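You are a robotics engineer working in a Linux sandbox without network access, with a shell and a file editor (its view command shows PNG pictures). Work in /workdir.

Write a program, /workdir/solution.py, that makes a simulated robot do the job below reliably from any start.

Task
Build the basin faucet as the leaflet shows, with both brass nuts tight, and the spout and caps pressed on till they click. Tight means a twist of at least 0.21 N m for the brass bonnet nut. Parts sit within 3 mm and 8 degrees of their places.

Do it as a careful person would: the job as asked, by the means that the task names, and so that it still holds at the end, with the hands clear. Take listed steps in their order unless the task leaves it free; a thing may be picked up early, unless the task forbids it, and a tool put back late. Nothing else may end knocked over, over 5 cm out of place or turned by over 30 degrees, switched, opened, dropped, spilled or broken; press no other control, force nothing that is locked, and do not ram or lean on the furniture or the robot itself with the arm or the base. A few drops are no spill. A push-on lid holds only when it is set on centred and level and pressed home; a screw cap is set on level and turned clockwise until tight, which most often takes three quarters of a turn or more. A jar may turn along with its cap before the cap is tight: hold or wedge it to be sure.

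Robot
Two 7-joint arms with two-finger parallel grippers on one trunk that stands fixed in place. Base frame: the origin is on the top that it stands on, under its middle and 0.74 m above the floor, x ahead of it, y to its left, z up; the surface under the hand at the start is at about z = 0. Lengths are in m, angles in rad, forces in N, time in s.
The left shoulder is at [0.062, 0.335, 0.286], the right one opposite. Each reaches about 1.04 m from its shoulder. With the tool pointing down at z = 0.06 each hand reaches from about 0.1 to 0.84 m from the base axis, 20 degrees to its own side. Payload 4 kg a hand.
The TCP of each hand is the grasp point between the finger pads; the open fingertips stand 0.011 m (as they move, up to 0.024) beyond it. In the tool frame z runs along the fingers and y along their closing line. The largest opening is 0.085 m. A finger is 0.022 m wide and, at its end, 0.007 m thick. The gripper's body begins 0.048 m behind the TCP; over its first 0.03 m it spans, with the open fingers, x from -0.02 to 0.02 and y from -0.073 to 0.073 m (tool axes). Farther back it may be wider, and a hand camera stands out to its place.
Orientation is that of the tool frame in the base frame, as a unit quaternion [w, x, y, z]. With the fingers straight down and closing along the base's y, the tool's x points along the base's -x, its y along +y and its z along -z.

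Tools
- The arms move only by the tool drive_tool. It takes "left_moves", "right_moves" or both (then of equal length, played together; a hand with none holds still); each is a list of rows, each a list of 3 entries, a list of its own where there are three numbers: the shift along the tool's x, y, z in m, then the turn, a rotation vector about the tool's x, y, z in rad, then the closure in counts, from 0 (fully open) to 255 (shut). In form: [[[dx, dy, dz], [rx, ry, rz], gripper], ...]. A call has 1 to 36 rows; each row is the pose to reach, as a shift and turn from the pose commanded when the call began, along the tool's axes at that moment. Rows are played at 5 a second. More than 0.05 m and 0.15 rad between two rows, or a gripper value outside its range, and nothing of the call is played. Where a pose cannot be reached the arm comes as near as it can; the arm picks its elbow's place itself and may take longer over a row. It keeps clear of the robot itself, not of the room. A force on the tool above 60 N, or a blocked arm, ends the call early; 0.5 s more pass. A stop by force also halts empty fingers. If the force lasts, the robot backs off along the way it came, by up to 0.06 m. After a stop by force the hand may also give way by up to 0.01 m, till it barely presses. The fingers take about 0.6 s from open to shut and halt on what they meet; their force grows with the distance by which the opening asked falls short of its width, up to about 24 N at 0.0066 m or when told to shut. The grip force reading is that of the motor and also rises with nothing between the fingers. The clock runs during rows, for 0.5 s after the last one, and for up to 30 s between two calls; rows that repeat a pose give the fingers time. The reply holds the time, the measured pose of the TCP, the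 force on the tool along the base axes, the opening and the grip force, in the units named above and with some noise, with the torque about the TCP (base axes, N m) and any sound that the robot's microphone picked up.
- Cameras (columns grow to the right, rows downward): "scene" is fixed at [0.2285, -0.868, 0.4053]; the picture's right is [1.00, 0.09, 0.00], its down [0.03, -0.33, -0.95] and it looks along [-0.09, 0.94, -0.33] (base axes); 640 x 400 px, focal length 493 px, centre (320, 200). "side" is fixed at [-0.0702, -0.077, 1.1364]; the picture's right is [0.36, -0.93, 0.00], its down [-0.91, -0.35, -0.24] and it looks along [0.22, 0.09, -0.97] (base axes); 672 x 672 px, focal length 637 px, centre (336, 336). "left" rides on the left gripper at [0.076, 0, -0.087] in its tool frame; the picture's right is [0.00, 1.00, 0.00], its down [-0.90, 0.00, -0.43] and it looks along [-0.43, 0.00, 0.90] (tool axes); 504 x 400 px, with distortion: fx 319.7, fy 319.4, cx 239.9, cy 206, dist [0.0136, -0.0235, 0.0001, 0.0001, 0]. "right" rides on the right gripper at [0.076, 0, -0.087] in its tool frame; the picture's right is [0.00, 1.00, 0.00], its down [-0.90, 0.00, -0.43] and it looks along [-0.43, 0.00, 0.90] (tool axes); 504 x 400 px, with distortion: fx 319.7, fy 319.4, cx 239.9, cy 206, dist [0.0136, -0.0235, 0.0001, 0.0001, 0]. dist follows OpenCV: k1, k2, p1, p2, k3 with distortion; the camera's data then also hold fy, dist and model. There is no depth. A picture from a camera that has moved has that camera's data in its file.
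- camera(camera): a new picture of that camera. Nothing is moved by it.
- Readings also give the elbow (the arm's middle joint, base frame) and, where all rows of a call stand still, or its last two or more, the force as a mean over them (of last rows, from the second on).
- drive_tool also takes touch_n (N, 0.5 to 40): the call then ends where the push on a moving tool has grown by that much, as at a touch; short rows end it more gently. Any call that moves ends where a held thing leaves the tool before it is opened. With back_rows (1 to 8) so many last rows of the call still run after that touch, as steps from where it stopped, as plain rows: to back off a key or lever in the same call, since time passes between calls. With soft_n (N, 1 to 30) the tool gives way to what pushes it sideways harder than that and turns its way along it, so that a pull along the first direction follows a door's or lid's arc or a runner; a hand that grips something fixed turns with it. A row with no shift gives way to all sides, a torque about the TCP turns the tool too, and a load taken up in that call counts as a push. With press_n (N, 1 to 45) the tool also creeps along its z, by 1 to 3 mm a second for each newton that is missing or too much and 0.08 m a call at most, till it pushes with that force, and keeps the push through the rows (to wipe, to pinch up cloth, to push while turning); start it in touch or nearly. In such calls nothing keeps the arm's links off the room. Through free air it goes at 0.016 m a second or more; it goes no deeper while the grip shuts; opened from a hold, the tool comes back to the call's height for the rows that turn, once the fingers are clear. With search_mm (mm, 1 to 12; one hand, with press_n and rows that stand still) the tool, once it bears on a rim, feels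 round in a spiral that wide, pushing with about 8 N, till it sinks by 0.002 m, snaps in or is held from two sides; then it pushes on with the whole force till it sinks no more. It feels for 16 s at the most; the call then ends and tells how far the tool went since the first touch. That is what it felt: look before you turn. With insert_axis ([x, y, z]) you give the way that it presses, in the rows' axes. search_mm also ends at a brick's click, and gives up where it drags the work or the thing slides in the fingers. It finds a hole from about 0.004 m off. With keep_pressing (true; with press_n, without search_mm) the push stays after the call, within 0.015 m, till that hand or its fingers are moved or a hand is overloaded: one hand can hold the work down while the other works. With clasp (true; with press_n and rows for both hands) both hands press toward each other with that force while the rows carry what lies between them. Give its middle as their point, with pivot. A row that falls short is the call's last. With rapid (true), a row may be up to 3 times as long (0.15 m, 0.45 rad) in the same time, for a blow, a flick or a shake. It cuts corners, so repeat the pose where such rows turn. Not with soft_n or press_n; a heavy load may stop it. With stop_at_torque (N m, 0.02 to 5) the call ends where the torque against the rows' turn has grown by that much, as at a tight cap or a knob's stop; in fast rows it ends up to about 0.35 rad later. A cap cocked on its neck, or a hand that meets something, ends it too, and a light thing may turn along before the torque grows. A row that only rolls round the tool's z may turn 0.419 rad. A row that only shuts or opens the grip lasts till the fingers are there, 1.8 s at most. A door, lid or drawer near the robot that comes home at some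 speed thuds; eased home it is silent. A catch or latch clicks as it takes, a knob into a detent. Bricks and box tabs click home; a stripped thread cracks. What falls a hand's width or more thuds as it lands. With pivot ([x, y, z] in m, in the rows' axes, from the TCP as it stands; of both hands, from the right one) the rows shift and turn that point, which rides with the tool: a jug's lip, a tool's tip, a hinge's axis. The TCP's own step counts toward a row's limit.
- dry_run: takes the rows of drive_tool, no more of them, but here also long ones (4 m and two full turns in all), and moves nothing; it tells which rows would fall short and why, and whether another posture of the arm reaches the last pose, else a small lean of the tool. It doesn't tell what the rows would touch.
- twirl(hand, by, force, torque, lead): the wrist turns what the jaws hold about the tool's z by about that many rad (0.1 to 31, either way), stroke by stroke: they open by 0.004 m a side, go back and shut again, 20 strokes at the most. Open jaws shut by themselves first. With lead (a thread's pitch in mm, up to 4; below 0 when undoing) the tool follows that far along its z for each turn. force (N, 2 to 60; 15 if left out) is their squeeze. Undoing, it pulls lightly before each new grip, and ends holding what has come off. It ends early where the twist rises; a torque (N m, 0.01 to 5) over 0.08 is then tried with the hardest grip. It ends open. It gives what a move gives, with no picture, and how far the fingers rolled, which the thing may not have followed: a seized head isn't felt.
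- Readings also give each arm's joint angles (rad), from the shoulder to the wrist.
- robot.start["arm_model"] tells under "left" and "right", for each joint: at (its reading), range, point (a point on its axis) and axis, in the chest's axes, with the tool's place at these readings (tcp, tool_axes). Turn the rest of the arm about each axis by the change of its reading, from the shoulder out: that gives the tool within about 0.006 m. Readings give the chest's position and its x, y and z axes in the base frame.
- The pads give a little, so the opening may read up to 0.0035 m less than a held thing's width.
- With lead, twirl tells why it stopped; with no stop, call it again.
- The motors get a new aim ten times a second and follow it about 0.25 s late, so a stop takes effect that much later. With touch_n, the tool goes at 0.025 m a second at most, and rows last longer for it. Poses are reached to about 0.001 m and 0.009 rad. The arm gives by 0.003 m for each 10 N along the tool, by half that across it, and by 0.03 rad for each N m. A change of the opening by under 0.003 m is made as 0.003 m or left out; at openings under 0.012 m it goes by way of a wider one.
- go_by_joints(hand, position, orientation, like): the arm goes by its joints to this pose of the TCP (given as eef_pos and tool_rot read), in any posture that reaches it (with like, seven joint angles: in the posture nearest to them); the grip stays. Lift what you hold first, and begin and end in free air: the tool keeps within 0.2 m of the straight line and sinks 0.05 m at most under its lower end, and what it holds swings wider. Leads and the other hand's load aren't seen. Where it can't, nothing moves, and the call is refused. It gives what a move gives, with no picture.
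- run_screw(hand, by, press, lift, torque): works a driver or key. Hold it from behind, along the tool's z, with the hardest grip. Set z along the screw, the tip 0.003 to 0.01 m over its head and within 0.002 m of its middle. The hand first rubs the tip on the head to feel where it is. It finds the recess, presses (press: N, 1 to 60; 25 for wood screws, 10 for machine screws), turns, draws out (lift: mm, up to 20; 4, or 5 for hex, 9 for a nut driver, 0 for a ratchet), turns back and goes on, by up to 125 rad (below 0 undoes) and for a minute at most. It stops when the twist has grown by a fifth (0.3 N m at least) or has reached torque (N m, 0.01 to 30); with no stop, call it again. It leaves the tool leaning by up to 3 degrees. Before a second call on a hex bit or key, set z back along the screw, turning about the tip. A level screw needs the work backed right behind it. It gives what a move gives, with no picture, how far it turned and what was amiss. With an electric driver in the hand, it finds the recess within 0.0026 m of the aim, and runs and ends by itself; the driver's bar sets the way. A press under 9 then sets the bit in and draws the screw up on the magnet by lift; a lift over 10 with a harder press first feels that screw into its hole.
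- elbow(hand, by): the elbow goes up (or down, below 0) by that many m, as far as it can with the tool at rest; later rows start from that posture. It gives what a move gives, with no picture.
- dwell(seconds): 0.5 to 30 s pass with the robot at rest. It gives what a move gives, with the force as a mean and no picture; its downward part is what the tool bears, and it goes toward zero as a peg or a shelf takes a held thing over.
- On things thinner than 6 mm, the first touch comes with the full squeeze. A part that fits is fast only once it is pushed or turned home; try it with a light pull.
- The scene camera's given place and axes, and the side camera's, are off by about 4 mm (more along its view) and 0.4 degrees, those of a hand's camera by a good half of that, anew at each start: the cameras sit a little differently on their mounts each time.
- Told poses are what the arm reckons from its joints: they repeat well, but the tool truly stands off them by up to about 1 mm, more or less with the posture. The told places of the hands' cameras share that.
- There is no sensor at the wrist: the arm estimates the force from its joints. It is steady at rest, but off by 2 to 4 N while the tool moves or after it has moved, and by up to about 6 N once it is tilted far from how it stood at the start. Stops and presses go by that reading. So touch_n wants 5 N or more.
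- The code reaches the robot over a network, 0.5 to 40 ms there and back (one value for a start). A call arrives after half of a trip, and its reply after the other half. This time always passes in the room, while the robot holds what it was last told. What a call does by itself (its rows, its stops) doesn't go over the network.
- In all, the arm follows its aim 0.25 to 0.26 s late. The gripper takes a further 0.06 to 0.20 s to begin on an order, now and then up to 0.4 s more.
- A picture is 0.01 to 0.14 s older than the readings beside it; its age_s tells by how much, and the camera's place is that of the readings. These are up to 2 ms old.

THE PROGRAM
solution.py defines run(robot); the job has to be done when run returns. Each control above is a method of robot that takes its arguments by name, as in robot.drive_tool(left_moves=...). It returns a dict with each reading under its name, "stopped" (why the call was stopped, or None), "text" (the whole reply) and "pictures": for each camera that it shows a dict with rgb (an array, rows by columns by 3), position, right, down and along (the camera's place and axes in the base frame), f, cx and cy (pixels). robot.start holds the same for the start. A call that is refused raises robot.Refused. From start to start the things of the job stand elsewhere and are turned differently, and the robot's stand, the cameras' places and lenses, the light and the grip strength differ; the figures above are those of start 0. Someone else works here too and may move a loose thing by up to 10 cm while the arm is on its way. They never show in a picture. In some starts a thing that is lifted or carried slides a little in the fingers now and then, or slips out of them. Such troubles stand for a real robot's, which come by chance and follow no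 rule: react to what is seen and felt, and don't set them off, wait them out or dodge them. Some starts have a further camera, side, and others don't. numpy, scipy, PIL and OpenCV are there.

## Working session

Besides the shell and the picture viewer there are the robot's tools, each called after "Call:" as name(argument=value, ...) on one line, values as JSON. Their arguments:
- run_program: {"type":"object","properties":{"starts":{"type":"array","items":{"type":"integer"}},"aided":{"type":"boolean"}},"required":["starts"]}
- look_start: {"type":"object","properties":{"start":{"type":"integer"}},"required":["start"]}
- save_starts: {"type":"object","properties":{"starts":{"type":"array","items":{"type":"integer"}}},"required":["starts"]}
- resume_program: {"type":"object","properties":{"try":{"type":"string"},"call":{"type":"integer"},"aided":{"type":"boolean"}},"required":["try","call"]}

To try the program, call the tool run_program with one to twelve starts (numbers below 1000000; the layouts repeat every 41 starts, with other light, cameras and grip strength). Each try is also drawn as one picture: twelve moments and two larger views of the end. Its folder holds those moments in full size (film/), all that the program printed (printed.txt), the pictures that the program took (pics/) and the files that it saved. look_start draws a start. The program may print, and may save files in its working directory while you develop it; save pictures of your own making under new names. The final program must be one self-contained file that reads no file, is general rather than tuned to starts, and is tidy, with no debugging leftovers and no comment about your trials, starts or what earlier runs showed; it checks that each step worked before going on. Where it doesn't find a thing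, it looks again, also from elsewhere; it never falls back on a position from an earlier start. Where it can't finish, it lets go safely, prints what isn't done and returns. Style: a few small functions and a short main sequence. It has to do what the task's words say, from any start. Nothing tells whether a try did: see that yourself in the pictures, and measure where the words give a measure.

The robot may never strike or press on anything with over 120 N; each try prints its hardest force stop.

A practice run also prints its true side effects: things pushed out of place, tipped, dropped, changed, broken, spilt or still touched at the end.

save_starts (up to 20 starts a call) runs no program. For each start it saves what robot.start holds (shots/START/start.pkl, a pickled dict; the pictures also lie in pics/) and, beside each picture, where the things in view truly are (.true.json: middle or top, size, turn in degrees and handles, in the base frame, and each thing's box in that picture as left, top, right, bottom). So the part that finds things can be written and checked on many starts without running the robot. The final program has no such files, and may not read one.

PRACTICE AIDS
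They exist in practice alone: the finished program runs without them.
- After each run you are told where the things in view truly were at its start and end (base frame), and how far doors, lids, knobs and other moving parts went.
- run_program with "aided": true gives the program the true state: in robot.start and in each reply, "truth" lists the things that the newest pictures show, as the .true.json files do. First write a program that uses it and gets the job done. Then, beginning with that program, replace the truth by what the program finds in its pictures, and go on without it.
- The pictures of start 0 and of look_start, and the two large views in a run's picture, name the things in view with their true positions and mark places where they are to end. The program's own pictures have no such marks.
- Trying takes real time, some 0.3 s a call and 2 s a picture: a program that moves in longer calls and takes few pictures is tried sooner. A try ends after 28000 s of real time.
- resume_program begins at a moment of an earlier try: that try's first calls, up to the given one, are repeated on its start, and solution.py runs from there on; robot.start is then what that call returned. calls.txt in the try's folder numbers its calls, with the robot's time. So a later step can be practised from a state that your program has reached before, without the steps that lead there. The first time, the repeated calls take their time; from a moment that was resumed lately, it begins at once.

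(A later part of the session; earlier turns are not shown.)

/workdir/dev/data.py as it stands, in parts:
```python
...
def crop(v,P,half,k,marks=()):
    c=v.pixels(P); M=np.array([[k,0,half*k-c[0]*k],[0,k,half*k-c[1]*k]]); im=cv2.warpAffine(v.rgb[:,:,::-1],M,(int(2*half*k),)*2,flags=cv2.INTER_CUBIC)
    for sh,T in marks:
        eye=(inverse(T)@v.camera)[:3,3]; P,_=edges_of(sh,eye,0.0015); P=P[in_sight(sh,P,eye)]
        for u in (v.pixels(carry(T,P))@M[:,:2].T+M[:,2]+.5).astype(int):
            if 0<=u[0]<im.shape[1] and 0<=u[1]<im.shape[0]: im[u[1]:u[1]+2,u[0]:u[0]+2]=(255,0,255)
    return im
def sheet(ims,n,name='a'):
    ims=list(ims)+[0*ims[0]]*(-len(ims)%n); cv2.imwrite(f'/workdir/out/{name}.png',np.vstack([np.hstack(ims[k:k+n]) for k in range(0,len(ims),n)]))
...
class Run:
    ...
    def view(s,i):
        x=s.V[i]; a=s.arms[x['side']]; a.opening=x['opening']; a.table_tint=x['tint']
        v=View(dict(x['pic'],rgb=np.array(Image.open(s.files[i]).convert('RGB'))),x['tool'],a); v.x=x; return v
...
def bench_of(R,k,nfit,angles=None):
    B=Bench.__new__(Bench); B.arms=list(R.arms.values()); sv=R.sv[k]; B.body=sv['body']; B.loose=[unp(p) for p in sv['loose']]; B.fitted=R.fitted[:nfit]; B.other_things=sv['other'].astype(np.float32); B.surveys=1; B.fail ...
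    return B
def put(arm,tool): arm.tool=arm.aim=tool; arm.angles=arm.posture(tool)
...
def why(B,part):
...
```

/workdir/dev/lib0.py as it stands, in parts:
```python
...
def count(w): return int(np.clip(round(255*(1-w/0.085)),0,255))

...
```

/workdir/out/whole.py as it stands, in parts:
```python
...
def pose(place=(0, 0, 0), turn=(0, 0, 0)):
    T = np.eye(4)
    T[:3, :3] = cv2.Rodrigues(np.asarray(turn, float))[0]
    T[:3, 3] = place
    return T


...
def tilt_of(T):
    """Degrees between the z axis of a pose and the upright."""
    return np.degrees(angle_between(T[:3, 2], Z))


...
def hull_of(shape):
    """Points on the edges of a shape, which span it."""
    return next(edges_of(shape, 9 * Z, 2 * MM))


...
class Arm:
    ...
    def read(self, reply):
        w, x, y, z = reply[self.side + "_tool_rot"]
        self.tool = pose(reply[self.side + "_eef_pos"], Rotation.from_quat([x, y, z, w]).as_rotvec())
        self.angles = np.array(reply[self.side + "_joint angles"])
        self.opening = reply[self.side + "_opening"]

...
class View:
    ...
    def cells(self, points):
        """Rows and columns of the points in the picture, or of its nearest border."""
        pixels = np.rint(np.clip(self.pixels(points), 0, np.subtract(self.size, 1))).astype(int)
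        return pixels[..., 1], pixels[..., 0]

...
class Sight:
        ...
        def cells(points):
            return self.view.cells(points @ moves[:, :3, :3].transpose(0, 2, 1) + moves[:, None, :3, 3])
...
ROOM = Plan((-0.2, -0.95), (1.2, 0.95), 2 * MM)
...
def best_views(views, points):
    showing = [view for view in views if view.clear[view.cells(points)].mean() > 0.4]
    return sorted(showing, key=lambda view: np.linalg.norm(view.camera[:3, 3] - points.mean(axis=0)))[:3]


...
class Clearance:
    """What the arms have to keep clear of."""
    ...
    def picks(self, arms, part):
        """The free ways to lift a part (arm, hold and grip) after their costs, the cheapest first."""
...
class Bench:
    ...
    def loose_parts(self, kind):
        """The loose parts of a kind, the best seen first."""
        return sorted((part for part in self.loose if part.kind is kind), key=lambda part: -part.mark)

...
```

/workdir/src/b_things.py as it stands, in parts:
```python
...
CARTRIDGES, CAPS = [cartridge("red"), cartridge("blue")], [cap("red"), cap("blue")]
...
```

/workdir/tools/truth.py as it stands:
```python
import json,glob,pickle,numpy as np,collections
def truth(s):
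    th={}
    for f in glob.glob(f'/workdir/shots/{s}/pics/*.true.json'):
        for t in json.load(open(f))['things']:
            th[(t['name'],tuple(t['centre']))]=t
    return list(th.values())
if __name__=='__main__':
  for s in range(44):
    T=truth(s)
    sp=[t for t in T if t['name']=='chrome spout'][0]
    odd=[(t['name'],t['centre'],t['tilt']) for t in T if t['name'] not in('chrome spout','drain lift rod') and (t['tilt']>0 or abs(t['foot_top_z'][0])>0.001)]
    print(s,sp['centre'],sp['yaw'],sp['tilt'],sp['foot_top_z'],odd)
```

Call:
run_program(starts=[189,190,191,192,193,194,195,196,197,198,199,200], aided=true)

```text
start 189: the program ran to its end; ended at 1891 s after 1089 calls; force stops 0; side effects: none; picture: runs/028_start189/film.png
truly, at the start (base frame, m): rubber seat middle [0.164, 0.068, 0.004], turned 54.0 degrees; red valve cartridge middle [0.204, -0.066, 0.031], turned -115.0 degrees; chrome valve cover middle [0.138, -0.041, 0.021], turned 159.0 degrees; cross handle middle [0.41, -0.576, 0.01], turned 77.0 degrees; rubber seat middle [0.218, 0.087, 0.004], turned 75.0 degrees; blue valve cartridge middle [0.396, 0.101, 0.031], turned -73.0 degrees; chrome valve cover middle [0.425, 0.032, 0.021], turned -56.0 degrees; cross handle middle [0.439, -0.249, 0.01], turned -59.0 degrees; nylon bushing middle [0.281, -0.346, 0.005], turned 113.0 degrees; chrome spout collar middle [0.215, -0.241, 0.007], turned 152.0 degrees; drain lift rod middle [0.284, 0.206, 0.062], turned -108.0 degrees; brass bonnet nut middle [0.457, 0.38, 0.009], turned 169.0 degrees; red index cap middle [0.181, -0.171, 0.007], turned 93.0 degrees; brass bonnet nut middle [0.435, 0.222, 0.009], turned -179.0 degrees; blue index cap middle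 [0.359, -0.278, 0.007], turned -53.0 degrees; chrome spout middle [0.546, -0.407, 0.018], turned 7.0 degrees
truly, at the end (base frame, m): rubber seat middle [0.306, -0.01, 0.034], turned 35.0 degrees; red valve cartridge middle [0.305, -0.01, 0.069], turned -92.0 degrees; chrome valve cover middle [0.305, -0.17, 0.051], turned 104.0 degrees; cross handle middle [0.305, -0.17, 0.082], turned -180.0 degrees; rubber seat middle [0.305, -0.17, 0.034], turned 44.0 degrees; blue valve cartridge middle [0.305, -0.17, 0.069], turned -91.0 degrees; chrome valve cover middle [0.305, -0.01, 0.051], turned -57.0 degrees; cross handle middle [0.305, -0.01, 0.082], turned -2.0 degrees; nylon bushing middle [0.305, -0.09, 0.035], turned 171.0 degrees; chrome spout collar middle [0.306, -0.09, 0.037], turned 151.0 degrees; drain lift rod middle [0.344, -0.09, 0.087], turned -165.0 degrees; red index cap middle [0.305, -0.01, 0.099], turned 26.0 degrees; brass bonnet nut middle [0.305, -0.01, 0.055], turned 112.0 degrees; blue index cap middle [0.305, -0.17, 0.099], turned -53.0 degrees; chrome spout middle [0.254, -0.089, 0.089], turned -91.0 degrees
trouble: the fingers don't hold the cover
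trouble: the fingers don't hold the collar
trouble: the fingers don't hold the handle

start 190: the program ran to its end; ended at 1690 s after 983 calls; force stops 0; side effects: none; picture: runs/028_start190/film.png
truly, at the start (base frame, m): rubber seat middle [0.283, 0.354, 0.004], turned 9.0 degrees; red valve cartridge middle [0.115, 0.448, 0.031], turned -27.0 degrees; chrome valve cover middle [0.414, 0.244, 0.021], turned -180.0 degrees; cross handle middle [0.422, -0.305, 0.01], turned 177.0 degrees; blue valve cartridge middle [0.444, 0.303, 0.031], turned -85.0 degrees; chrome valve cover middle [0.231, 0.315, 0.021], turned -94.0 degrees; cross handle middle [0.438, 0.068, 0.01], turned 174.0 degrees; nylon bushing middle [0.183, 0.042, 0.005], turned -41.0 degrees; chrome spout collar middle [0.141, -0.185, 0.007], turned 73.0 degrees; drain lift rod middle [0.408, 0.398, 0.062], turned -86.0 degrees; brass bonnet nut middle [0.544, 0.451, 0.009], turned -148.0 degrees; red index cap middle [0.182, 0.13, 0.007], turned 92.0 degrees; brass bonnet nut middle [0.232, 0.215, 0.009], turned 72.0 degrees; blue index cap middle [0.181, -0.014, 0.007], turned 62.0 degrees; chrome spout middle [0.516, -0.208, 0.02], turned -94.0 degrees; spout rest middle [0.498, -0.149, 0.036], turned -142.0 degrees
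truly, at the end (base frame, m): rubber seat middle [0.306, 0.24, 0.034], turned -31.0 degrees; red valve cartridge middle [0.305, 0.24, 0.069], turned -90.0 degrees; chrome valve cover middle [0.305, 0.24, 0.051], turned -135.0 degrees; cross handle middle [0.305, 0.08, 0.082], turned -90.0 degrees; blue valve cartridge middle [0.305, 0.08, 0.069], turned -91.0 degrees; chrome valve cover middle [0.304, 0.08, 0.051], turned -154.0 degrees; cross handle middle [0.305, 0.24, 0.082], turned -90.0 degrees; nylon bushing middle [0.305, 0.16, 0.035], turned -46.0 degrees; chrome spout collar middle [0.305, 0.16, 0.037], turned 87.0 degrees; drain lift rod middle [0.345, 0.161, 0.087], turned -120.0 degrees; brass bonnet nut middle [0.305, 0.24, 0.055], turned 144.0 degrees; red index cap middle [0.305, 0.24, 0.099], turned 66.0 degrees; brass bonnet nut middle [0.305, 0.08, 0.055], turned 74.0 degrees; blue index cap middle [0.305, 0.08, 0.099], turned 92.0 degrees; chrome spout middle [0.254, 0.161, 0.089], turned -91.0 degrees

start 191: the program ran to its end; ended at 1557 s after 884 calls; force stops 0; side effects: none; picture: runs/028_start191/film.png
truly, at the start (base frame, m): rubber seat middle [0.542, -0.04, 0.004], turned -174.0 degrees; red valve cartridge middle [0.567, 0.143, 0.031], turned 161.0 degrees; chrome valve cover middle [0.648, -0.093, 0.021], turned 70.0 degrees; cross handle middle [0.494, 0.197, 0.01], turned 76.0 degrees; rubber seat middle [0.698, 0.051, 0.004], turned -38.0 degrees; blue valve cartridge middle [0.713, 0.167, 0.031], turned 155.0 degrees; chrome valve cover middle [0.845, 0.209, 0.021], turned -11.0 degrees; cross handle middle [0.159, 0.019, 0.01], turned 52.0 degrees; nylon bushing middle [0.031, 0.12, 0.005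], turned 74.0 degrees; chrome spout collar middle [0.487, -0.073, 0.007], turned 175.0 degrees; drain lift rod middle [0.767, -0.117, 0.062], turned -178.0 degrees; brass bonnet nut middle [0.459, 0.125, 0.009], turned 90.0 degrees; red index cap middle [0.399, 0.136, 0.007], turned -112.0 degrees; brass bonnet nut middle [0.841, 0.057, 0.009], turned -101.0 degrees; blue index cap middle [0.131, -0.195, 0.007], turned -85.0 degrees; chrome spout middle [0.26, 0.165, 0.013], turned -43.0 degrees
truly, at the end (base frame, m): rubber seat middle [0.59, 0.045, 0.034], turned -126.0 degrees; red valve cartridge middle [0.59, 0.045, 0.069], turned 179.0 degrees; chrome valve cover middle [0.59, 0.045, 0.051], turned 160.0 degrees; cross handle middle [0.43, 0.045, 0.082], turned 90.0 degrees; rubber seat middle [0.431, 0.045, 0.034], turned -45.0 degrees; blue valve cartridge middle [0.43, 0.045, 0.069], turned -2.0 degrees; chrome valve cover middle [0.43, 0.045, 0.051], turned -116.0 degrees; cross handle middle [0.59, 0.045, 0.082], turned 0.0 degrees; chrome spout collar middle [0.51, 0.045, 0.037], turned -169.0 degrees; drain lift rod middle [0.51, 0.004, 0.087], turned -150.0 degrees; brass bonnet nut middle [0.43, 0.045, 0.055], turned 41.0 degrees; red index cap middle [0.59, 0.045, 0.099], turned -111.0 degrees; brass bonnet nut middle [0.59, 0.045, 0.055], turned 148.0 degrees; blue index cap middle [0.43, 0.045, 0.099], turned -115.0 degrees; chrome spout middle [0.511, 0.096, 0.089], turned 179.0 degrees

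start 192: the program ran to its end; ended at 1759 s after 917 calls; force stops 0; side effects: none; picture: runs/028_start192/film.png
truly, at the start (base frame, m): rubber seat middle [0.364, 0.218, 0.004], turned 176.0 degrees; red valve cartridge middle [0.433, -0.102, 0.031], turned 168.0 degrees; chrome valve cover middle [0.152, -0.015, 0.021], turned 88.0 degrees; cross handle middle [0.156, -0.155, 0.01], turned -89.0 degrees; rubber seat middle [0.494, 0.261, 0.004], turned 141.0 degrees; blue valve cartridge middle [0.375, 0.104, 0.031], turned -157.0 degrees; chrome valve cover middle [0.084, 0.091, 0.021], turned -87.0 degrees; cross handle middle [0.32, -0.647, 0.01], turned -40.0 degrees; nylon bushing middle [0.362, -0.416, 0.005], turned -148.0 degrees; chrome spout collar middle [0.41, -0.23, 0.007], turned -36.0 degrees; drain lift rod middle [0.432, 0.13, 0.062], turned -92.0 degrees; brass bonnet nut middle [0.539, 0.17, 0.009], turned 130.0 degrees; red index cap middle [0.297, -0.564, 0.007], turned -113.0 degrees; brass bonnet nut middle [0.434, -0.027, 0.009], turned -90.0 degrees; blue index cap middle [0.239, -0.193, 0.007], turned -17.0 degrees; chrome spout middle [0.175, -0.508, 0.013], turned -119.0 degrees
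truly, at the end (base frame, m): rubber seat middle [0.305, -0.22, 0.034], turned 126.0 degrees; red valve cartridge middle [0.305, -0.06, 0.069], turned -92.0 degrees; chrome valve cover middle [0.305, -0.22, 0.051], turned 104.0 degrees; cross handle middle [0.439, 0.001, 0.01], turned -45.0 degrees; rubber seat middle [0.304, -0.06, 0.034], turned 77.0 degrees; blue valve cartridge middle [0.305, -0.22, 0.069], turned 89.0 degrees; chrome valve cover middle [0.305, -0.06, 0.051], turned -87.0 degrees; cross handle middle [0.32, -0.647, 0.01], turned -40.0 degrees; chrome spout collar middle [0.305, -0.14, 0.037], turned -21.0 degrees; drain lift rod middle [0.432, 0.13, 0.062], turned -92.0 degrees; brass bonnet nut middle [0.305, -0.06, 0.055], turned 34.0 degrees; red index cap middle [0.297, -0.564, 0.007], turned -113.0 degrees; brass bonnet nut middle [0.305, -0.22, 0.055], turned -171.0 degrees; blue index cap middle [0.176, -0.204, 0.01], turned -145.0 degrees; chrome spout middle [0.175, -0.508, 0.013], turned -119.0 degrees
trouble: the fingers don't hold the blue cap
trouble: the blue cap can't be reached
trouble: the blue cap can't be reached
trouble: the blue cap can't be reached
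trouble: the blue cap can't be reached
trouble: the blue cap can't be reached
not done: spout, handle, handle, red cap, blue cap, rod

start 193: the program ran to its end; ended at 1748 s after 986 calls; force stops 0; side effects: none; picture: runs/028_start193/film.png
truly, at the start (base frame, m): rubber seat middle [0.377, 0.033, 0.004], turned 152.0 degrees; red valve cartridge middle [0.087, 0.164, 0.031], turned -47.0 degrees; chrome valve cover middle [0.152, 0.345, 0.021], turned 134.0 degrees; cross handle middle [0.073, -0.145, 0.01], turned -151.0 degrees; rubber seat middle [0.361, 0.084, 0.004], turned -7.0 degrees; blue valve cartridge middle [0.066, 0.093, 0.031], turned -162.0 degrees; chrome valve cover middle [0.44, 0.258, 0.021], turned -141.0 degrees; cross handle middle [0.09, -0.455, 0.01], turned 10.0 degrees; nylon bushing middle [0.32, -0.12, 0.005], turned 81.0 degrees; chrome spout collar middle [0.031, -0.241, 0.007], turned -72.0 degrees; drain lift rod middle [0.319, 0.162, 0.062], turned -90.0 degrees; brass bonnet nut middle [0.098, -0.045, 0.009], turned -19.0 degrees; red index cap middle [0.21, -0.432, 0.007], turned 172.0 degrees; brass bonnet nut middle [0.224, 0.312, 0.009], turned -101.0 degrees; blue index cap middle [0.122, -0.545, 0.007], turned 97.0 degrees; chrome spout middle [0.28, -0.323, 0.013], turned 47.0 degrees
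truly, at the end (base frame, m): rubber seat middle [0.205, -0.01, 0.034], turned 117.0 degrees; red valve cartridge middle [0.205, -0.01, 0.069], turned 88.0 degrees; chrome valve cover middle [0.204, -0.17, 0.051], turned 90.0 degrees; cross handle middle [0.205, -0.01, 0.082], turned -90.0 degrees; rubber seat middle [0.205, -0.17, 0.034], turned -18.0 degrees; blue valve cartridge middle [0.205, -0.17, 0.069], turned 88.0 degrees; chrome valve cover middle [0.205, -0.01, 0.051], turned 174.0 degrees; cross handle middle [0.205, -0.171, 0.082], turned -180.0 degrees; nylon bushing middle [0.205, -0.09, 0.035], turned 97.0 degrees; chrome spout collar middle [0.205, -0.09, 0.037], turned 47.0 degrees; drain lift rod middle [0.245, -0.091, 0.087], turned -135.0 degrees; brass bonnet nut middle [0.205, -0.17, 0.055], turned -40.0 degrees; red index cap middle [0.205, -0.01, 0.099], turned -24.0 degrees; brass bonnet nut middle [0.205, -0.01, 0.055], turned -152.0 degrees; blue index cap middle [0.205, -0.17, 0.099], turned -144.0 degrees; chrome spout middle [0.154, -0.089, 0.089], turned -91.0 degrees

start 194: the program ran to its end; ended at 1471 s after 861 calls; force stops 0; side effects: none; picture: runs/028_start194/film.png
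truly, at the start (base frame, m): rubber seat middle [0.214, 0.061, 0.004], turned 67.0 degrees; red valve cartridge middle [0.459, 0.426, 0.031], turned -162.0 degrees; chrome valve cover middle [0.251, 0.358, 0.021], turned 99.0 degrees; cross handle middle [0.307, -0.148, 0.01], turned -109.0 degrees; rubber seat middle [0.204, 0.28, 0.004], turned 104.0 degrees; blue valve cartridge middle [0.149, 0.19, 0.031], turned -144.0 degrees; chrome valve cover middle [0.347, 0.454, 0.021], turned 2.0 degrees; cross handle middle [0.156, -0.057, 0.01], turned -137.0 degrees; nylon bushing middle [0.408, 0.091, 0.005], turned -117.0 degrees; chrome spout collar middle [0.408, -0.02, 0.007], turned 174.0 degrees; drain lift rod middle [0.355, 0.26, 0.062], turned -100.0 degrees; brass bonnet nut middle [0.263, 0.483, 0.009], turned 61.0 degrees; red index cap middle [0.321, -0.301, 0.007], turned -58.0 degrees; brass bonnet nut middle [0.159, 0.087, 0.009], turned -53.0 degrees; blue index cap middle [0.396, -0.171, 0.007], turned 166.0 degrees; chrome spout middle [0.385, -0.427, 0.013], turned 169.0 degrees
truly, at the end (base frame, m): rubber seat middle [0.304, -0.02, 0.034], turned 57.0 degrees; red valve cartridge middle [0.305, 0.14, 0.069], turned -90.0 degrees; chrome valve cover middle [0.305, 0.139, 0.051], turned 84.0 degrees; cross handle middle [0.306, 0.14, 0.082], turned -90.0 degrees; rubber seat middle [0.305, 0.141, 0.034], turned 86.0 degrees; blue valve cartridge middle [0.305, -0.02, 0.069], turned 88.0 degrees; chrome valve cover middle [0.305, -0.021, 0.051], turned -118.0 degrees; cross handle middle [0.305, -0.021, 0.082], turned -90.0 degrees; nylon bushing middle [0.305, 0.06, 0.035], turned -58.0 degrees; chrome spout collar middle [0.305, 0.06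, 0.037], turned 159.0 degrees; drain lift rod middle [0.343, 0.06, 0.087], turned -166.0 degrees; brass bonnet nut middle [0.305, -0.02, 0.055], turned -53.0 degrees; red index cap middle [0.305, 0.14, 0.099], turned -14.0 degrees; brass bonnet nut middle [0.305, 0.14, 0.055], turned -98.0 degrees; blue index cap middle [0.305, -0.02, 0.099], turned 152.0 degrees; chrome spout middle [0.254, 0.061, 0.089], turned -91.0 degrees

start 195: the program ran to its end; ended at 1444 s after 844 calls; force stops 0; side effects: none; picture: runs/028_start195/film.png
truly, at the start (base frame, m): rubber seat middle [0.174, 0.343, 0.004], turned -95.0 degrees; red valve cartridge middle [0.515, 0.386, 0.031], turned 52.0 degrees; chrome valve cover middle [0.172, 0.034, 0.021], turned 20.0 degrees; cross handle middle [0.291, -0.247, 0.01], turned 129.0 degrees; rubber seat middle [0.404, 0.18, 0.004], turned 1.0 degrees; blue valve cartridge middle [0.322, 0.37, 0.031], turned 28.0 degrees; chrome valve cover middle [0.294, 0.279, 0.021], turned 71.0 degrees; cross handle middle [0.196, -0.125, 0.01], turned -8.0 degrees; nylon bushing middle [0.368, -0.424, 0.005], turned -121.0 degrees; chrome spout collar middle [0.434, 0.053, 0.007], turned -151.0 degrees; drain lift rod middle [0.414, 0.284, 0.062], turned -91.0 degrees; brass bonnet nut middle [0.222, 0.156, 0.009], turned -179.0 degrees; red index cap middle [0.342, -0.123, 0.007], turned 44.0 degrees; brass bonnet nut middle [0.069, 0.203, 0.009], turned 133.0 degrees; blue index cap middle [0.409, -0.033, 0.007], turned -129.0 degrees; chrome spout middle [0.466, -0.261, 0.022], turned -1.0 degrees
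truly, at the end (base frame, m): rubber seat middle [0.304, -0.02, 0.034], turned 38.0 degrees; red valve cartridge middle [0.305, 0.14, 0.069], turned 89.0 degrees; chrome valve cover middle [0.305, -0.02, 0.051], turned 5.0 degrees; cross handle middle [0.305, 0.14, 0.082], turned -180.0 degrees; rubber seat middle [0.306, 0.141, 0.034], turned 19.0 degrees; blue valve cartridge middle [0.305, -0.02, 0.069], turned 90.0 degrees; chrome valve cover middle [0.305, 0.141, 0.051], turned 41.0 degrees; cross handle middle [0.305, -0.02, 0.082], turned 0.0 degrees; nylon bushing middle [0.305, 0.06, 0.035], turned 0.0 degrees; chrome spout collar middle [0.305, 0.06, 0.037], turned -135.0 degrees; drain lift rod middle [0.344, 0.06, 0.087], turned -165.0 degrees; brass bonnet nut middle [0.305, -0.02, 0.055], turned -179.0 degrees; red index cap middle [0.305, 0.14, 0.099], turned 59.0 degrees; brass bonnet nut middle [0.305, 0.14, 0.055], turned 176.0 degrees; blue index cap middle [0.305, -0.02, 0.099], turned -128.0 degrees; chrome spout middle [0.254, 0.061, 0.089], turned -91.0 degrees

start 196: the program ran to its end; ended at 1553 s after 904 calls; force stops 0; side effects: none; picture: runs/028_start196/film.png
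truly, at the start (base frame, m): rubber seat middle [0.429, 0.068, 0.004], turned 96.0 degrees; red valve cartridge middle [0.18, 0.163, 0.031], turned -43.0 degrees; chrome valve cover middle [0.312, 0.419, 0.021], turned 175.0 degrees; cross handle middle [0.315, -0.144, 0.01], turned -79.0 degrees; rubber seat middle [0.507, 0.505, 0.004], turned -17.0 degrees; blue valve cartridge middle [0.392, 0.466, 0.031], turned -153.0 degrees; chrome valve cover middle [0.316, 0.311, 0.021], turned -137.0 degrees; cross handle middle [0.165, -0.155, 0.01], turned -92.0 degrees; nylon bushing middle [0.205, -0.025, 0.005], turned 27.0 degrees; chrome spout collar middle [0.218, -0.3, 0.007], turned -112.0 degrees; drain lift rod middle [0.448, 0.234, 0.062], turned -84.0 degrees; brass bonnet nut middle [0.229, 0.436, 0.009], turned -82.0 degrees; red index cap middle [0.465, 0.012, 0.007], turned 155.0 degrees; brass bonnet nut middle [0.156, 0.322, 0.009], turned 100.0 degrees; blue index cap middle [0.202, 0.05, 0.007], turned -173.0 degrees; chrome spout middle [0.527, -0.332, 0.013], turned -78.0 degrees
truly, at the end (base frame, m): rubber seat middle [0.305, 0.14, 0.034], turned 102.0 degrees; red valve cartridge middle [0.305, 0.14, 0.069], turned -91.0 degrees; chrome valve cover middle [0.305, -0.02, 0.051], turned 106.0 degrees; cross handle middle [0.305, 0.14, 0.082], turned 0.0 degrees; blue valve cartridge middle [0.305, -0.021, 0.069], turned 88.0 degrees; chrome valve cover middle [0.305, 0.14, 0.051], turned -107.0 degrees; cross handle middle [0.305, -0.02, 0.082], turned -90.0 degrees; nylon bushing middle [0.305, 0.06, 0.035], turned 57.0 degrees; chrome spout collar middle [0.306, 0.06, 0.037], turned -81.0 degrees; drain lift rod middle [0.345, 0.061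, 0.087], turned -89.0 degrees; brass bonnet nut middle [0.305, 0.14, 0.055], turned -145.0 degrees; red index cap middle [0.305, 0.14, 0.099], turned -174.0 degrees; brass bonnet nut middle [0.305, -0.02, 0.055], turned 140.0 degrees; blue index cap middle [0.305, -0.021, 0.099], turned -177.0 degrees; chrome spout middle [0.254, 0.061, 0.089], turned -91.0 degrees

start 197: the program ran to its end; ended at 1777 s after 1003 calls; force stops 0; side effects: none; picture: runs/028_start197/film.png
truly, at the start (base frame, m): rubber seat middle [0.496, 0.407, 0.004], turned -80.0 degrees; red valve cartridge middle [0.289, 0.516, 0.031], turned -16.0 degrees; chrome valve cover middle [0.161, 0.344, 0.021], turned 125.0 degrees; cross handle middle [0.3, -0.213, 0.01], turned -127.0 degrees; rubber seat middle [0.125, 0.506, 0.004], turned -56.0 degrees; blue valve cartridge middle [0.276, 0.445, 0.031], turned -122.0 degrees; chrome valve cover middle [0.117, 0.665, 0.021], turned 82.0 degrees; cross handle middle [0.513, -0.082, 0.01], turned -30.0 degrees; nylon bushing middle [0.483, -0.003, 0.005], turned -50.0 degrees; chrome spout collar middle [0.244, -0.035, 0.007], turned -171.0 degrees; drain lift rod middle [0.4, 0.449, 0.062], turned -109.0 degrees; brass bonnet nut middle [0.528, 0.699, 0.009], turned -15.0 degrees; red index cap middle [0.143, 0.247, 0.007], turned -94.0 degrees; brass bonnet nut middle [0.436, 0.265, 0.009], turned 23.0 degrees; blue index cap middle [0.268, 0.091, 0.007], turned -97.0 degrees; chrome spout middle [0.402, 0.065, 0.017], turned 118.0 degrees
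truly, at the end (base frame, m): rubber seat middle [0.306, 0.341, 0.034], turned -90.0 degrees; red valve cartridge middle [0.305, 0.34, 0.069], turned -91.0 degrees; chrome valve cover middle [0.304, 0.34, 0.051], turned -124.0 degrees; cross handle middle [0.305, 0.18, 0.082], turned -90.0 degrees; blue valve cartridge middle [0.305, 0.18, 0.069], turned -91.0 degrees; chrome valve cover middle [0.305, 0.179, 0.051], turned -99.0 degrees; cross handle middle [0.305, 0.34, 0.082], turned 90.0 degrees; nylon bushing middle [0.305, 0.26, 0.035], turned -50.0 degrees; chrome spout collar middle [0.305, 0.261, 0.037], turned -157.0 degrees; drain lift rod middle [0.345, 0.261, 0.087], turned -149.0 degrees; brass bonnet nut middle [0.305, 0.18, 0.055], turned -89.0 degrees; red index cap middle [0.305, 0.34, 0.099], turned 27.0 degrees; brass bonnet nut middle [0.305, 0.34, 0.055], turned 42.0 degrees; blue index cap middle [0.305, 0.18, 0.099], turned -51.0 degrees; chrome spout middle [0.254, 0.261, 0.089], turned -91.0 degrees
trouble: the fingers don't hold the seat

start 198: the program ran to its end; ended at 1723 s after 1029 calls; force stops 0; side effects: none; picture: runs/028_start198/film.png
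truly, at the start (base frame, m): rubber seat middle [0.191, 0.046, 0.004], turned -141.0 degrees; red valve cartridge middle [0.269, 0.236, 0.031], turned 87.0 degrees; chrome valve cover middle [0.171, 0.178, 0.021], turned -88.0 degrees; cross handle middle [0.311, -0.177, 0.01], turned -118.0 degrees; rubber seat middle [0.177, 0.367, 0.004], turned 145.0 degrees; blue valve cartridge middle [0.533, 0.437, 0.031], turned 21.0 degrees; chrome valve cover middle [0.313, 0.406, 0.021], turned -177.0 degrees; cross handle middle [0.128, -0.087, 0.01], turned -132.0 degrees; nylon bushing middle [0.448, 0.141, 0.005], turned 134.0 degrees; chrome spout collar middle [0.203, -0.33, 0.007], turned -30.0 degrees; drain lift rod middle [0.388, 0.275, 0.062], turned -93.0 degrees; brass bonnet nut middle [0.181, 0.273, 0.009], turned 172.0 degrees; red index cap middle [0.213, -0.093, 0.007], turned -152.0 degrees; brass bonnet nut middle [0.458, 0.043, 0.009], turned 89.0 degrees; blue index cap middle [0.41, -0.012, 0.007], turned -122.0 degrees; chrome spout middle [0.475, -0.122, 0.016], turned -138.0 degrees
truly, at the end (base frame, m): rubber seat middle [0.304, 0.14, 0.034], turned -129.0 degrees; red valve cartridge middle [0.305, 0.14, 0.069], turned 88.0 degrees; chrome valve cover middle [0.306, 0.141, 0.051], turned -58.0 degrees; cross handle middle [0.305, 0.14, 0.082], turned -90.0 degrees; rubber seat middle [0.305, -0.019, 0.034], turned 151.0 degrees; blue valve cartridge middle [0.305, -0.02, 0.069], turned -91.0 degrees; chrome valve cover middle [0.305, -0.02, 0.051], turned 77.0 degrees; cross handle middle [0.305, -0.021, 0.082], turned -91.0 degrees; nylon bushing middle [0.305, 0.06, 0.035], turned 164.0 degrees; chrome spout collar middle [0.305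, 0.059, 0.037], turned -105.0 degrees; drain lift rod middle [0.344, 0.06, 0.087], turned -165.0 degrees; brass bonnet nut middle [0.305, -0.02, 0.055], turned -164.0 degrees; red index cap middle [0.305, 0.14, 0.099], turned -107.0 degrees; brass bonnet nut middle [0.305, 0.14, 0.055], turned 40.0 degrees; blue index cap middle [0.305, -0.02, 0.099], turned -135.0 degrees; chrome spout middle [0.254, 0.061, 0.089], turned -91.0 degrees
trouble: the fingers don't hold the seat
trouble: the left hand stopped short

start 199: the program ran to its end; ended at 2368 s after 1328 calls; force stops 0; side effects: none; picture: runs/028_start199/film.png
truly, at the start (base frame, m): rubber seat middle [0.713, 0.162, 0.004], turned 76.0 degrees; red valve cartridge middle [0.562, -0.051, 0.031], turned 91.0 degrees; chrome valve cover middle [0.875, -0.179, 0.021], turned -120.0 degrees; cross handle middle [0.041, 0.13, 0.01], turned 0.0 degrees; rubber seat middle [0.484, 0.158, 0.004], turned 63.0 degrees; blue valve cartridge middle [0.949, -0.166, 0.031], turned -173.0 degrees; chrome valve cover middle [0.987, 0.104, 0.021], turned -68.0 degrees; cross handle middle [0.189, 0.225, 0.01], turned 173.0 degrees; nylon bushing middle [0.313, -0.115, 0.005], turned -102.0 degrees; chrome spout collar middle [0.401, 0.143, 0.007], turned -68.0 degrees; drain lift rod middle [0.739, -0.057, 0.062], turned -172.0 degrees; brass bonnet nut middle [0.633, 0.264, 0.009], turned -154.0 degrees; red index cap middle [0.404, 0.203, 0.007], turned -164.0 degrees; brass bonnet nut middle [0.646, -0.109, 0.009], turned -61.0 degrees; blue index cap middle [0.356, -0.056, 0.007], turned -147.0 degrees; chrome spout middle [0.134, -0.141, 0.016], turned -128.0 degrees
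truly, at the end (base frame, m): rubber seat middle [0.59, 0.045, 0.034], turned 57.0 degrees; red valve cartridge middle [0.59, 0.045, 0.069], turned -1.0 degrees; chrome valve cover middle [0.43, 0.044, 0.051], turned -15.0 degrees; cross handle middle [0.43, 0.045, 0.082], turned 90.0 degrees; rubber seat middle [0.43, 0.045, 0.034], turned 44.0 degrees; blue valve cartridge middle [0.43, 0.045, 0.069], turned 179.0 degrees; chrome valve cover middle [0.591, 0.045, 0.051], turned -6.0 degrees; cross handle middle [0.59, 0.045, 0.082], turned 90.0 degrees; nylon bushing middle [0.51, 0.044, 0.035], turned -147.0 degrees; chrome spout collar middle [0.51, 0.044, 0.037], turned -98.0 degrees; drain lift rod middle [0.51, 0.005, 0.087], turned -150.0 degrees; brass bonnet nut middle [0.43, 0.045, 0.055], turned -58.0 degrees; red index cap middle [0.59, 0.045, 0.099], turned -179.0 degrees; brass bonnet nut middle [0.59, 0.045, 0.055], turned -52.0 degrees; blue index cap middle [0.43, 0.045, 0.099], turned -118.0 degrees; chrome spout middle [0.509, 0.096, 0.089], turned -179.0 degrees
trouble: the fingers don't hold the nut
trouble: the fingers don't hold the collar
trouble: the fingers don't hold the handle
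trouble: the fingers don't hold the handle

start 200: the program ran to its end; ended at 1731 s after 996 calls; force stops 0; side effects: none; picture: runs/028_start200/film.png
truly, at the start (base frame, m): rubber seat middle [0.415, 0.389, 0.004], turned -7.0 degrees; red valve cartridge middle [0.455, -0.05, 0.031], turned 155.0 degrees; chrome valve cover middle [0.447, 0.069, 0.021], turned 75.0 degrees; cross handle middle [0.21, -0.368, 0.01], turned -82.0 degrees; rubber seat middle [0.388, 0.451, 0.004], turned -168.0 degrees; blue valve cartridge middle [0.432, 0.217, 0.031], turned 12.0 degrees; chrome valve cover middle [0.44, 0.331, 0.021], turned 114.0 degrees; cross handle middle [0.457, -0.167, 0.01], turned 42.0 degrees; nylon bushing middle [0.35, -0.168, 0.005], turned -64.0 degrees; chrome spout collar middle [0.187, 0.087, 0.007], turned -83.0 degrees; drain lift rod middle [0.304, 0.216, 0.062], turned -101.0 degrees; brass bonnet nut middle [0.117, 0.202, 0.009], turned 159.0 degrees; red index cap middle [0.454, -0.347, 0.007], turned -145.0 degrees; brass bonnet nut middle [0.206, 0.304, 0.009], turned -99.0 degrees; blue index cap middle [0.144, -0.056, 0.007], turned 64.0 degrees; chrome spout middle [0.413, -0.3, 0.019], turned 113.0 degrees
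truly, at the end (base frame, m): rubber seat middle [0.306, 0.09, 0.034], turned -17.0 degrees; red valve cartridge middle [0.305, 0.09, 0.069], turned 89.0 degrees; chrome valve cover middle [0.305, -0.07, 0.051], turned 45.0 degrees; cross handle middle [0.305, 0.09, 0.082], turned 180.0 degrees; rubber seat middle [0.305, -0.07, 0.034], turned 117.0 degrees; blue valve cartridge middle [0.305, -0.07, 0.069], turned 89.0 degrees; chrome valve cover middle [0.306, 0.09, 0.051], turned 68.0 degrees; cross handle middle [0.305, -0.07, 0.082], turned 90.0 degrees; nylon bushing middle [0.305, 0.01, 0.035], turned -35.0 degrees; chrome spout collar middle [0.305, 0.01, 0.037], turned -129.0 degrees; drain lift rod middle [0.345, 0.01, 0.087], turned -150.0 degrees; brass bonnet nut middle [0.305, 0.09, 0.055], turned -174.0 degrees; red index cap middle [0.305, 0.09, 0.099], turned -72.0 degrees; brass bonnet nut middle [0.305, -0.07, 0.055], turned 152.0 degrees; blue index cap middle [0.305, -0.07, 0.099], turned 94.0 degrees; chrome spout middle [0.254, 0.011, 0.089], turned -92.0 degrees
trouble: the fingers don't hold the red cap
```

```bash
cd /workdir; cat > tools/ends.py <<'E'
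import sys,glob,re
for f in sorted(glob.glob(f'/workdir/runs/{sys.argv[1]}_start*/log.txt')):
    t=open(f).read()
    print(f.split('/')[3], 'notches', re.findall(r'in_notches= (\w)',t), 'pinches', len(re.findall(r'knob_aside=',t))-1, 'REFUSED', t.count('REFUSED'), 'redo', t.count(' line_up ')-t.count(' set_on '), 'table', t.count(' set_down '), 'hand', t.count(' hand_over '), 'notshown', len(re.findall(r'shows= v\d+ False',t)), 'cpu max', max(map(float,re.findall(r'cpu ([\d.]+)',t))))
E
python tools/ends.py 028; cat tools/tr.sh; tools/tr.sh 028 192 14 3 1 | cut -c1-170; tools/tr.sh 028 198 22 8 2 | cut -c1-190; cd dev; cat > q1.py <<'E'
from data import *
R=Run('028_start192'); B=bench_of(R,1,10)
for a in B.arms: put(a,a.rest)
p=B.loose_parts(CAPS[1])[0]; print(p.pose.round(3),p.mark,tilt_of(p.pose)); C=Clearance(B,p)
idx=[i for i,x in enumerate(R.V) if x['stack'][:1]==['survey']][22:36]
vs=best_views([R.view(i) for i in idx],p.pose[None,:3,3])
h=Clearance(B,p).near; r,c=[int(x[0]) for x in ROOM.cells(p.pose[None,:3,3])]
im=cv2.applyColorMap(np.uint8(np.clip(h[r-80:r+80,c-80:c+80]/0.3,0,1)**.5*255),cv2.COLORMAP_TURBO); im=cv2.resize(im,(400,400),interpolation=cv2.INTER_NEAREST)
for q in hull_of(p.solids): im[int((q[0]-p.pose[0,3])/.002*2.5+201),int((q[1]-p.pose[1,3])/.002*2.5+201)]=255
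sheet([crop(v,p.pose[:3,3],100,2,[(p.kind.shape,p.pose)]) for v in vs]+[np.ascontiguousarray(im[::-1,::-1])],4)
why(B,p); print(len(C.picks(B.arms,p)))
E
timeout 300 python q1.py
```

```text
028_start189 notches ['T', 'T'] pinches 1 REFUSED 1 redo 1 table 0 hand 2 notshown 0 cpu max 67.7
028_start190 notches ['T', 'T'] pinches 2 REFUSED 0 redo 2 table 3 hand 1 notshown 0 cpu max 67.2
028_start191 notches ['T', 'T'] pinches 1 REFUSED 0 redo 2 table 1 hand 1 notshown 0 cpu max 65.5
028_start192 notches ['T', 'T'] pinches -1 REFUSED 0 redo 2 table 3 hand 0 notshown 0 cpu max 71.2
028_start193 notches ['T', 'T'] pinches 1 REFUSED 0 redo 1 table 5 hand 1 notshown 0 cpu max 73.2
028_start194 notches ['T', 'T'] pinches 2 REFUSED 0 redo 2 table 0 hand 1 notshown 0 cpu max 66.7
028_start195 notches ['T', 'T'] pinches 1 REFUSED 0 redo 1 table 1 hand 1 notshown 0 cpu max 68.0
028_start196 notches ['T', 'T'] pinches 1 REFUSED 0 redo 1 table 1 hand 1 notshown 0 cpu max 67.9
028_start197 notches ['T', 'T'] pinches 1 REFUSED 1 redo 1 table 3 hand 1 notshown 0 cpu max 67.1
028_start198 notches ['T', 'T'] pinches 3 REFUSED 1 redo 0 table 1 hand 1 notshown 0 cpu max 67.2
028_start199 notches ['T', 'T'] pinches 2 REFUSED 1 redo 2 table 3 hand 2 notshown 0 cpu max 66.6
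028_start200 notches ['T', 'T'] pinches 3 REFUSED 0 redo 4 table 0 hand 1 notshown 0 cpu max 69.0
#!/bin/bash
# tr.sh RUN START [before] [after] [nth]: log around nth trouble
f=runs/$1_start$2/log.txt; n=$(grep -n "TROUBLE in fit\|REFUSED" $f | sed -n "${5:-1}p" | cut -d: -f1)
echo "--- $f"; sed -n "$((n-${3:-12})),$((n+${4:-2}))p" $f | sed 's/; the commanded pose.*//; s/  */ /g; s/\[ /[/g' | cut -c1-190
--- runs/028_start192/log.txt
 574 1106.3 review= v102 v103 [238.8 -193.64 0.59] true-est [0.2 0.64 -0.09] yaw -17.0/0 tilt 0/0 cpu 0.1
 574 1106.3 grasp 
 575 1107.4 . drive l 2 [0.15 -0.55 54.38] -> [232.5 -194. 62.1] F [-0.3 -0.8 0.7] o 32.3 
 576 1109.5 . drive l 8 [0. 0. 35.] {'touch_n': 8} -> [237. -193.4 27.5] F [-1.1 0.9 3.5] o 32.3 
 577 1110.7 . drive l 1 [0. 0. 0.] -> [237. -193.4 27.4] F [-1.1 0.9 3.6] o 19.9 
 578 1111.6 . drive l 2 [0. 0. 0.] -> [237. -193.4 27.4] F [-1.1 0.9 3.5] o 19.9 
 580 1112.6 feel_load= v104 [1.96 0.02 26.8 ] [-8. -0.13] true-est [0.2 0.43 -0.09] yaw -17.0/-0 tilt 0/0 cpu 0.2
 581 1114.1 . drive l 4 [-5.57 0. -39.61] -> [237. -193.7 67.3] F [0.6 -1.1 1.6] o 19.9 
 581 1114.1 set_down 
 582 1115.2 . drive l 2 [-4.18 0. -29.71] -> [237.6 -193.5 97.6] F [0.8 1. 0. ] o 19.9 
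 583 1116.7 . go_by l -> [244.5 -185.9 101. ] F [-0.1 1.1 3.1] o 16.8 miss 300.5 dq 2.23 STOP: stopped (left hand): the held thing left the tool
 583 1116.7 TROUBLE in set_down the fingers don't hold the blue cap
 583 1116.7 TROUBLE in set_aside the fingers don't hold the blue cap
 583 1116.7 TROUBLE in make_room_for_spout the fingers don't hold the blue cap
 583 1116.7 TROUBLE in fit the fingers don't hold the blue cap
 583 1116.7 free_hands 
 583 1116.7 let_go 
 584 1117.8 . drive l 1 [0. 0. 0.] -> [244.3 -186. 100.9] F [-0.3 -0.1 2.9] o 29.6 
--- runs/028_start198/log.txt
 219 386.7 . drive l 14 [-0. 0. -0.] -> [157.1 427.3 95.9] F [-1.1 -1.9 0.7] o 29.5 
 221 387.7 sighted seat [108.81 379.58 0.75] tilt 0 mark 0.29
 221 387.7 sighted seat [108.23 379.42 0. ] tilt 0 mark 0.26
 221 387.7 sighted seat [109.15 365.96 0. ] tilt 0 mark 0.15
 221 387.7 sighted seat [96.25 376.01 0. ] tilt 0 mark 0.15
 221 387.7 sighted seat [-87.88 381.44 0. ] tilt 0 mark 0.06
 221 387.7 sighted seat [113.7 383.05 9.49] tilt 90 mark 0.24
 221 387.7 sighted seat [121.73 383.07 9.49] tilt 90 mark 0.26
 221 387.7 sighted seat [194.77 238. 9.49] tilt 90 mark 0.02
 221 387.7 sighted seat [200.8 229.87 9.49] tilt 90 mark 0.01
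 221 387.7 sighted seat [-70.04 492.76 9.49] tilt 90 mark 0.08
 221 387.7 sighted seat [-64.48 485.33 9.49] tilt 90 mark 0.07
 221 387.7 review= v44 v45 [108.81 379.58 0.75] true-est [0.19 0.42 -0.75] yaw 149.0/0 tilt 0/0 cpu 1.2
 221 387.7 grasp 
 222 389.9 . drive l 2 [-0.02 -0.25 54.03] -> [132.4 403.4 54.3] F [0.3 -0.8 1.5] o 29.5 
 223 391.8 . drive l 7 [0. 0. 35.] {'touch_n': 8} -> [116.7 387.4 28. ] F [0. -1.8 0.1] o 29.5 
 224 393.4 . drive l 1 [0. 0. 0.] -> [116.6 387.4 27.9] F [-0.4 -1.9 0. ] o 16.9 
 225 394.3 . drive l 2 [0. 0. 0.] -> [116.6 387.4 27.9] F [-0.4 -2. 0.1] o 16.9 
 227 395.3 feel_load= v46 [8.98 0.01 27.9 ] [-36.81 -0.07] true-est [0.24 -0.62 -0.75] yaw 150.0/0 tilt 0/0 cpu 0.1
 228 396.3 . drive l 4 [-25.71 0. -30.64] -> [116.6 386.9 41.5] F [-0.1 -1.2 0.3] o 16.9 left hand out of reach, approached as far as the arm can: row 2 (row 2: the arm would meet the robot'
 229 397.0 . drive l 3 [-16.57 -0.38 -20.15] -> [116.7 386.9 41.3] F [-0.1 -1.2 0.3] o 16.9 left hand out of reach, approached as far as the arm can: row 1 (row 1: the arm would meet the rob
 229 397.0 TROUBLE in take the left hand stopped short
 229 397.0 TROUBLE in fit the left hand stopped short
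 229 397.0 free_hands 
 229 397.0 put_away 
 230 397.7 . drive l 11 [-33.25 -0.06 -39.65] -> [116.7 387. 42.3] F [0. -1.1 1.5] o 16.9 left hand out of reach, approached as far as the arm can: row 1 (row 1: the arm would meet the robot
 232 398.7 feel_load= v47 [8.98 0.01 27.9 ] [-36.81 -0.07] true-est [0.24 -0.12 -1.05] yaw 150.0/0 tilt 0/0 cpu 0.1
 232 398.7 set_down 
 233 401.8 . drive l 4 [-38.55 -0.07 -110.98] -> [146. 416.5 152.5] F [0.1 0.3 -1.2] o 16.9 
 234 404.7 . go_by l -> [349.6 203.2 114.1] F [0.6 -1.1 0. ] o 16.9 miss 0.5 dq 0.01
 235 407.4 . go_by l -> [209.1 -174.9 112.4] F [-0.1 -1.8 -0.2] o 16.9 miss 0.7 dq 0.02
[[ 0.817 -0.     0.577  0.172]
 [ 0.577  0.    -0.817 -0.199]
 [ 0.     1.     0.     0.01 ]
 [ 0.     0.     0.     1.   ]] 0.4617624029298933 90.0
l 20.9 -48 {'ikg': 2}
l 20.9 -40 {'ikg': 1, 'linkg': 1}
l 20.9 -32 {'iks': 1, 'links': 1}
l 20.9 -24 {'ok': 2}
l 20.9 -16 {'ok': 2}
l 20.9 -8 {'ok': 2}
l 20.9 0 {'ok': 2}
l 20.9 8 {'ok': 2}
l 20.9 16 {'ok': 2}
l 20.9 24 {'ok': 2}
l 20.9 32 {'links': 1, 'iks': 1}
l 20.9 40 {'linkg': 1, 'ikg': 1}
l 20.9 48 {'handg': 1, 'ikg': 1}
r 20.9 -48 {'handg': 2}
r 20.9 -40 {'ikg': 1, 'hands': 1}
r 20.9 -32 {'ikg': 1, 'links': 1}
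r 20.9 -24 {'ikg': 2}
r 20.9 -16 {'ikg': 2}
r 20.9 -8 {'ikg': 2}
r 20.9 0 {'ikg': 2}
r 20.9 8 {'ikg': 2}
r 20.9 16 {'ikg': 2}
r 20.9 24 {'ikg': 2}
r 20.9 32 {'ikg': 2}
r 20.9 40 {'ikg': 2}
r 20.9 48 {'ikg': 1, 'iks': 1}
14
```

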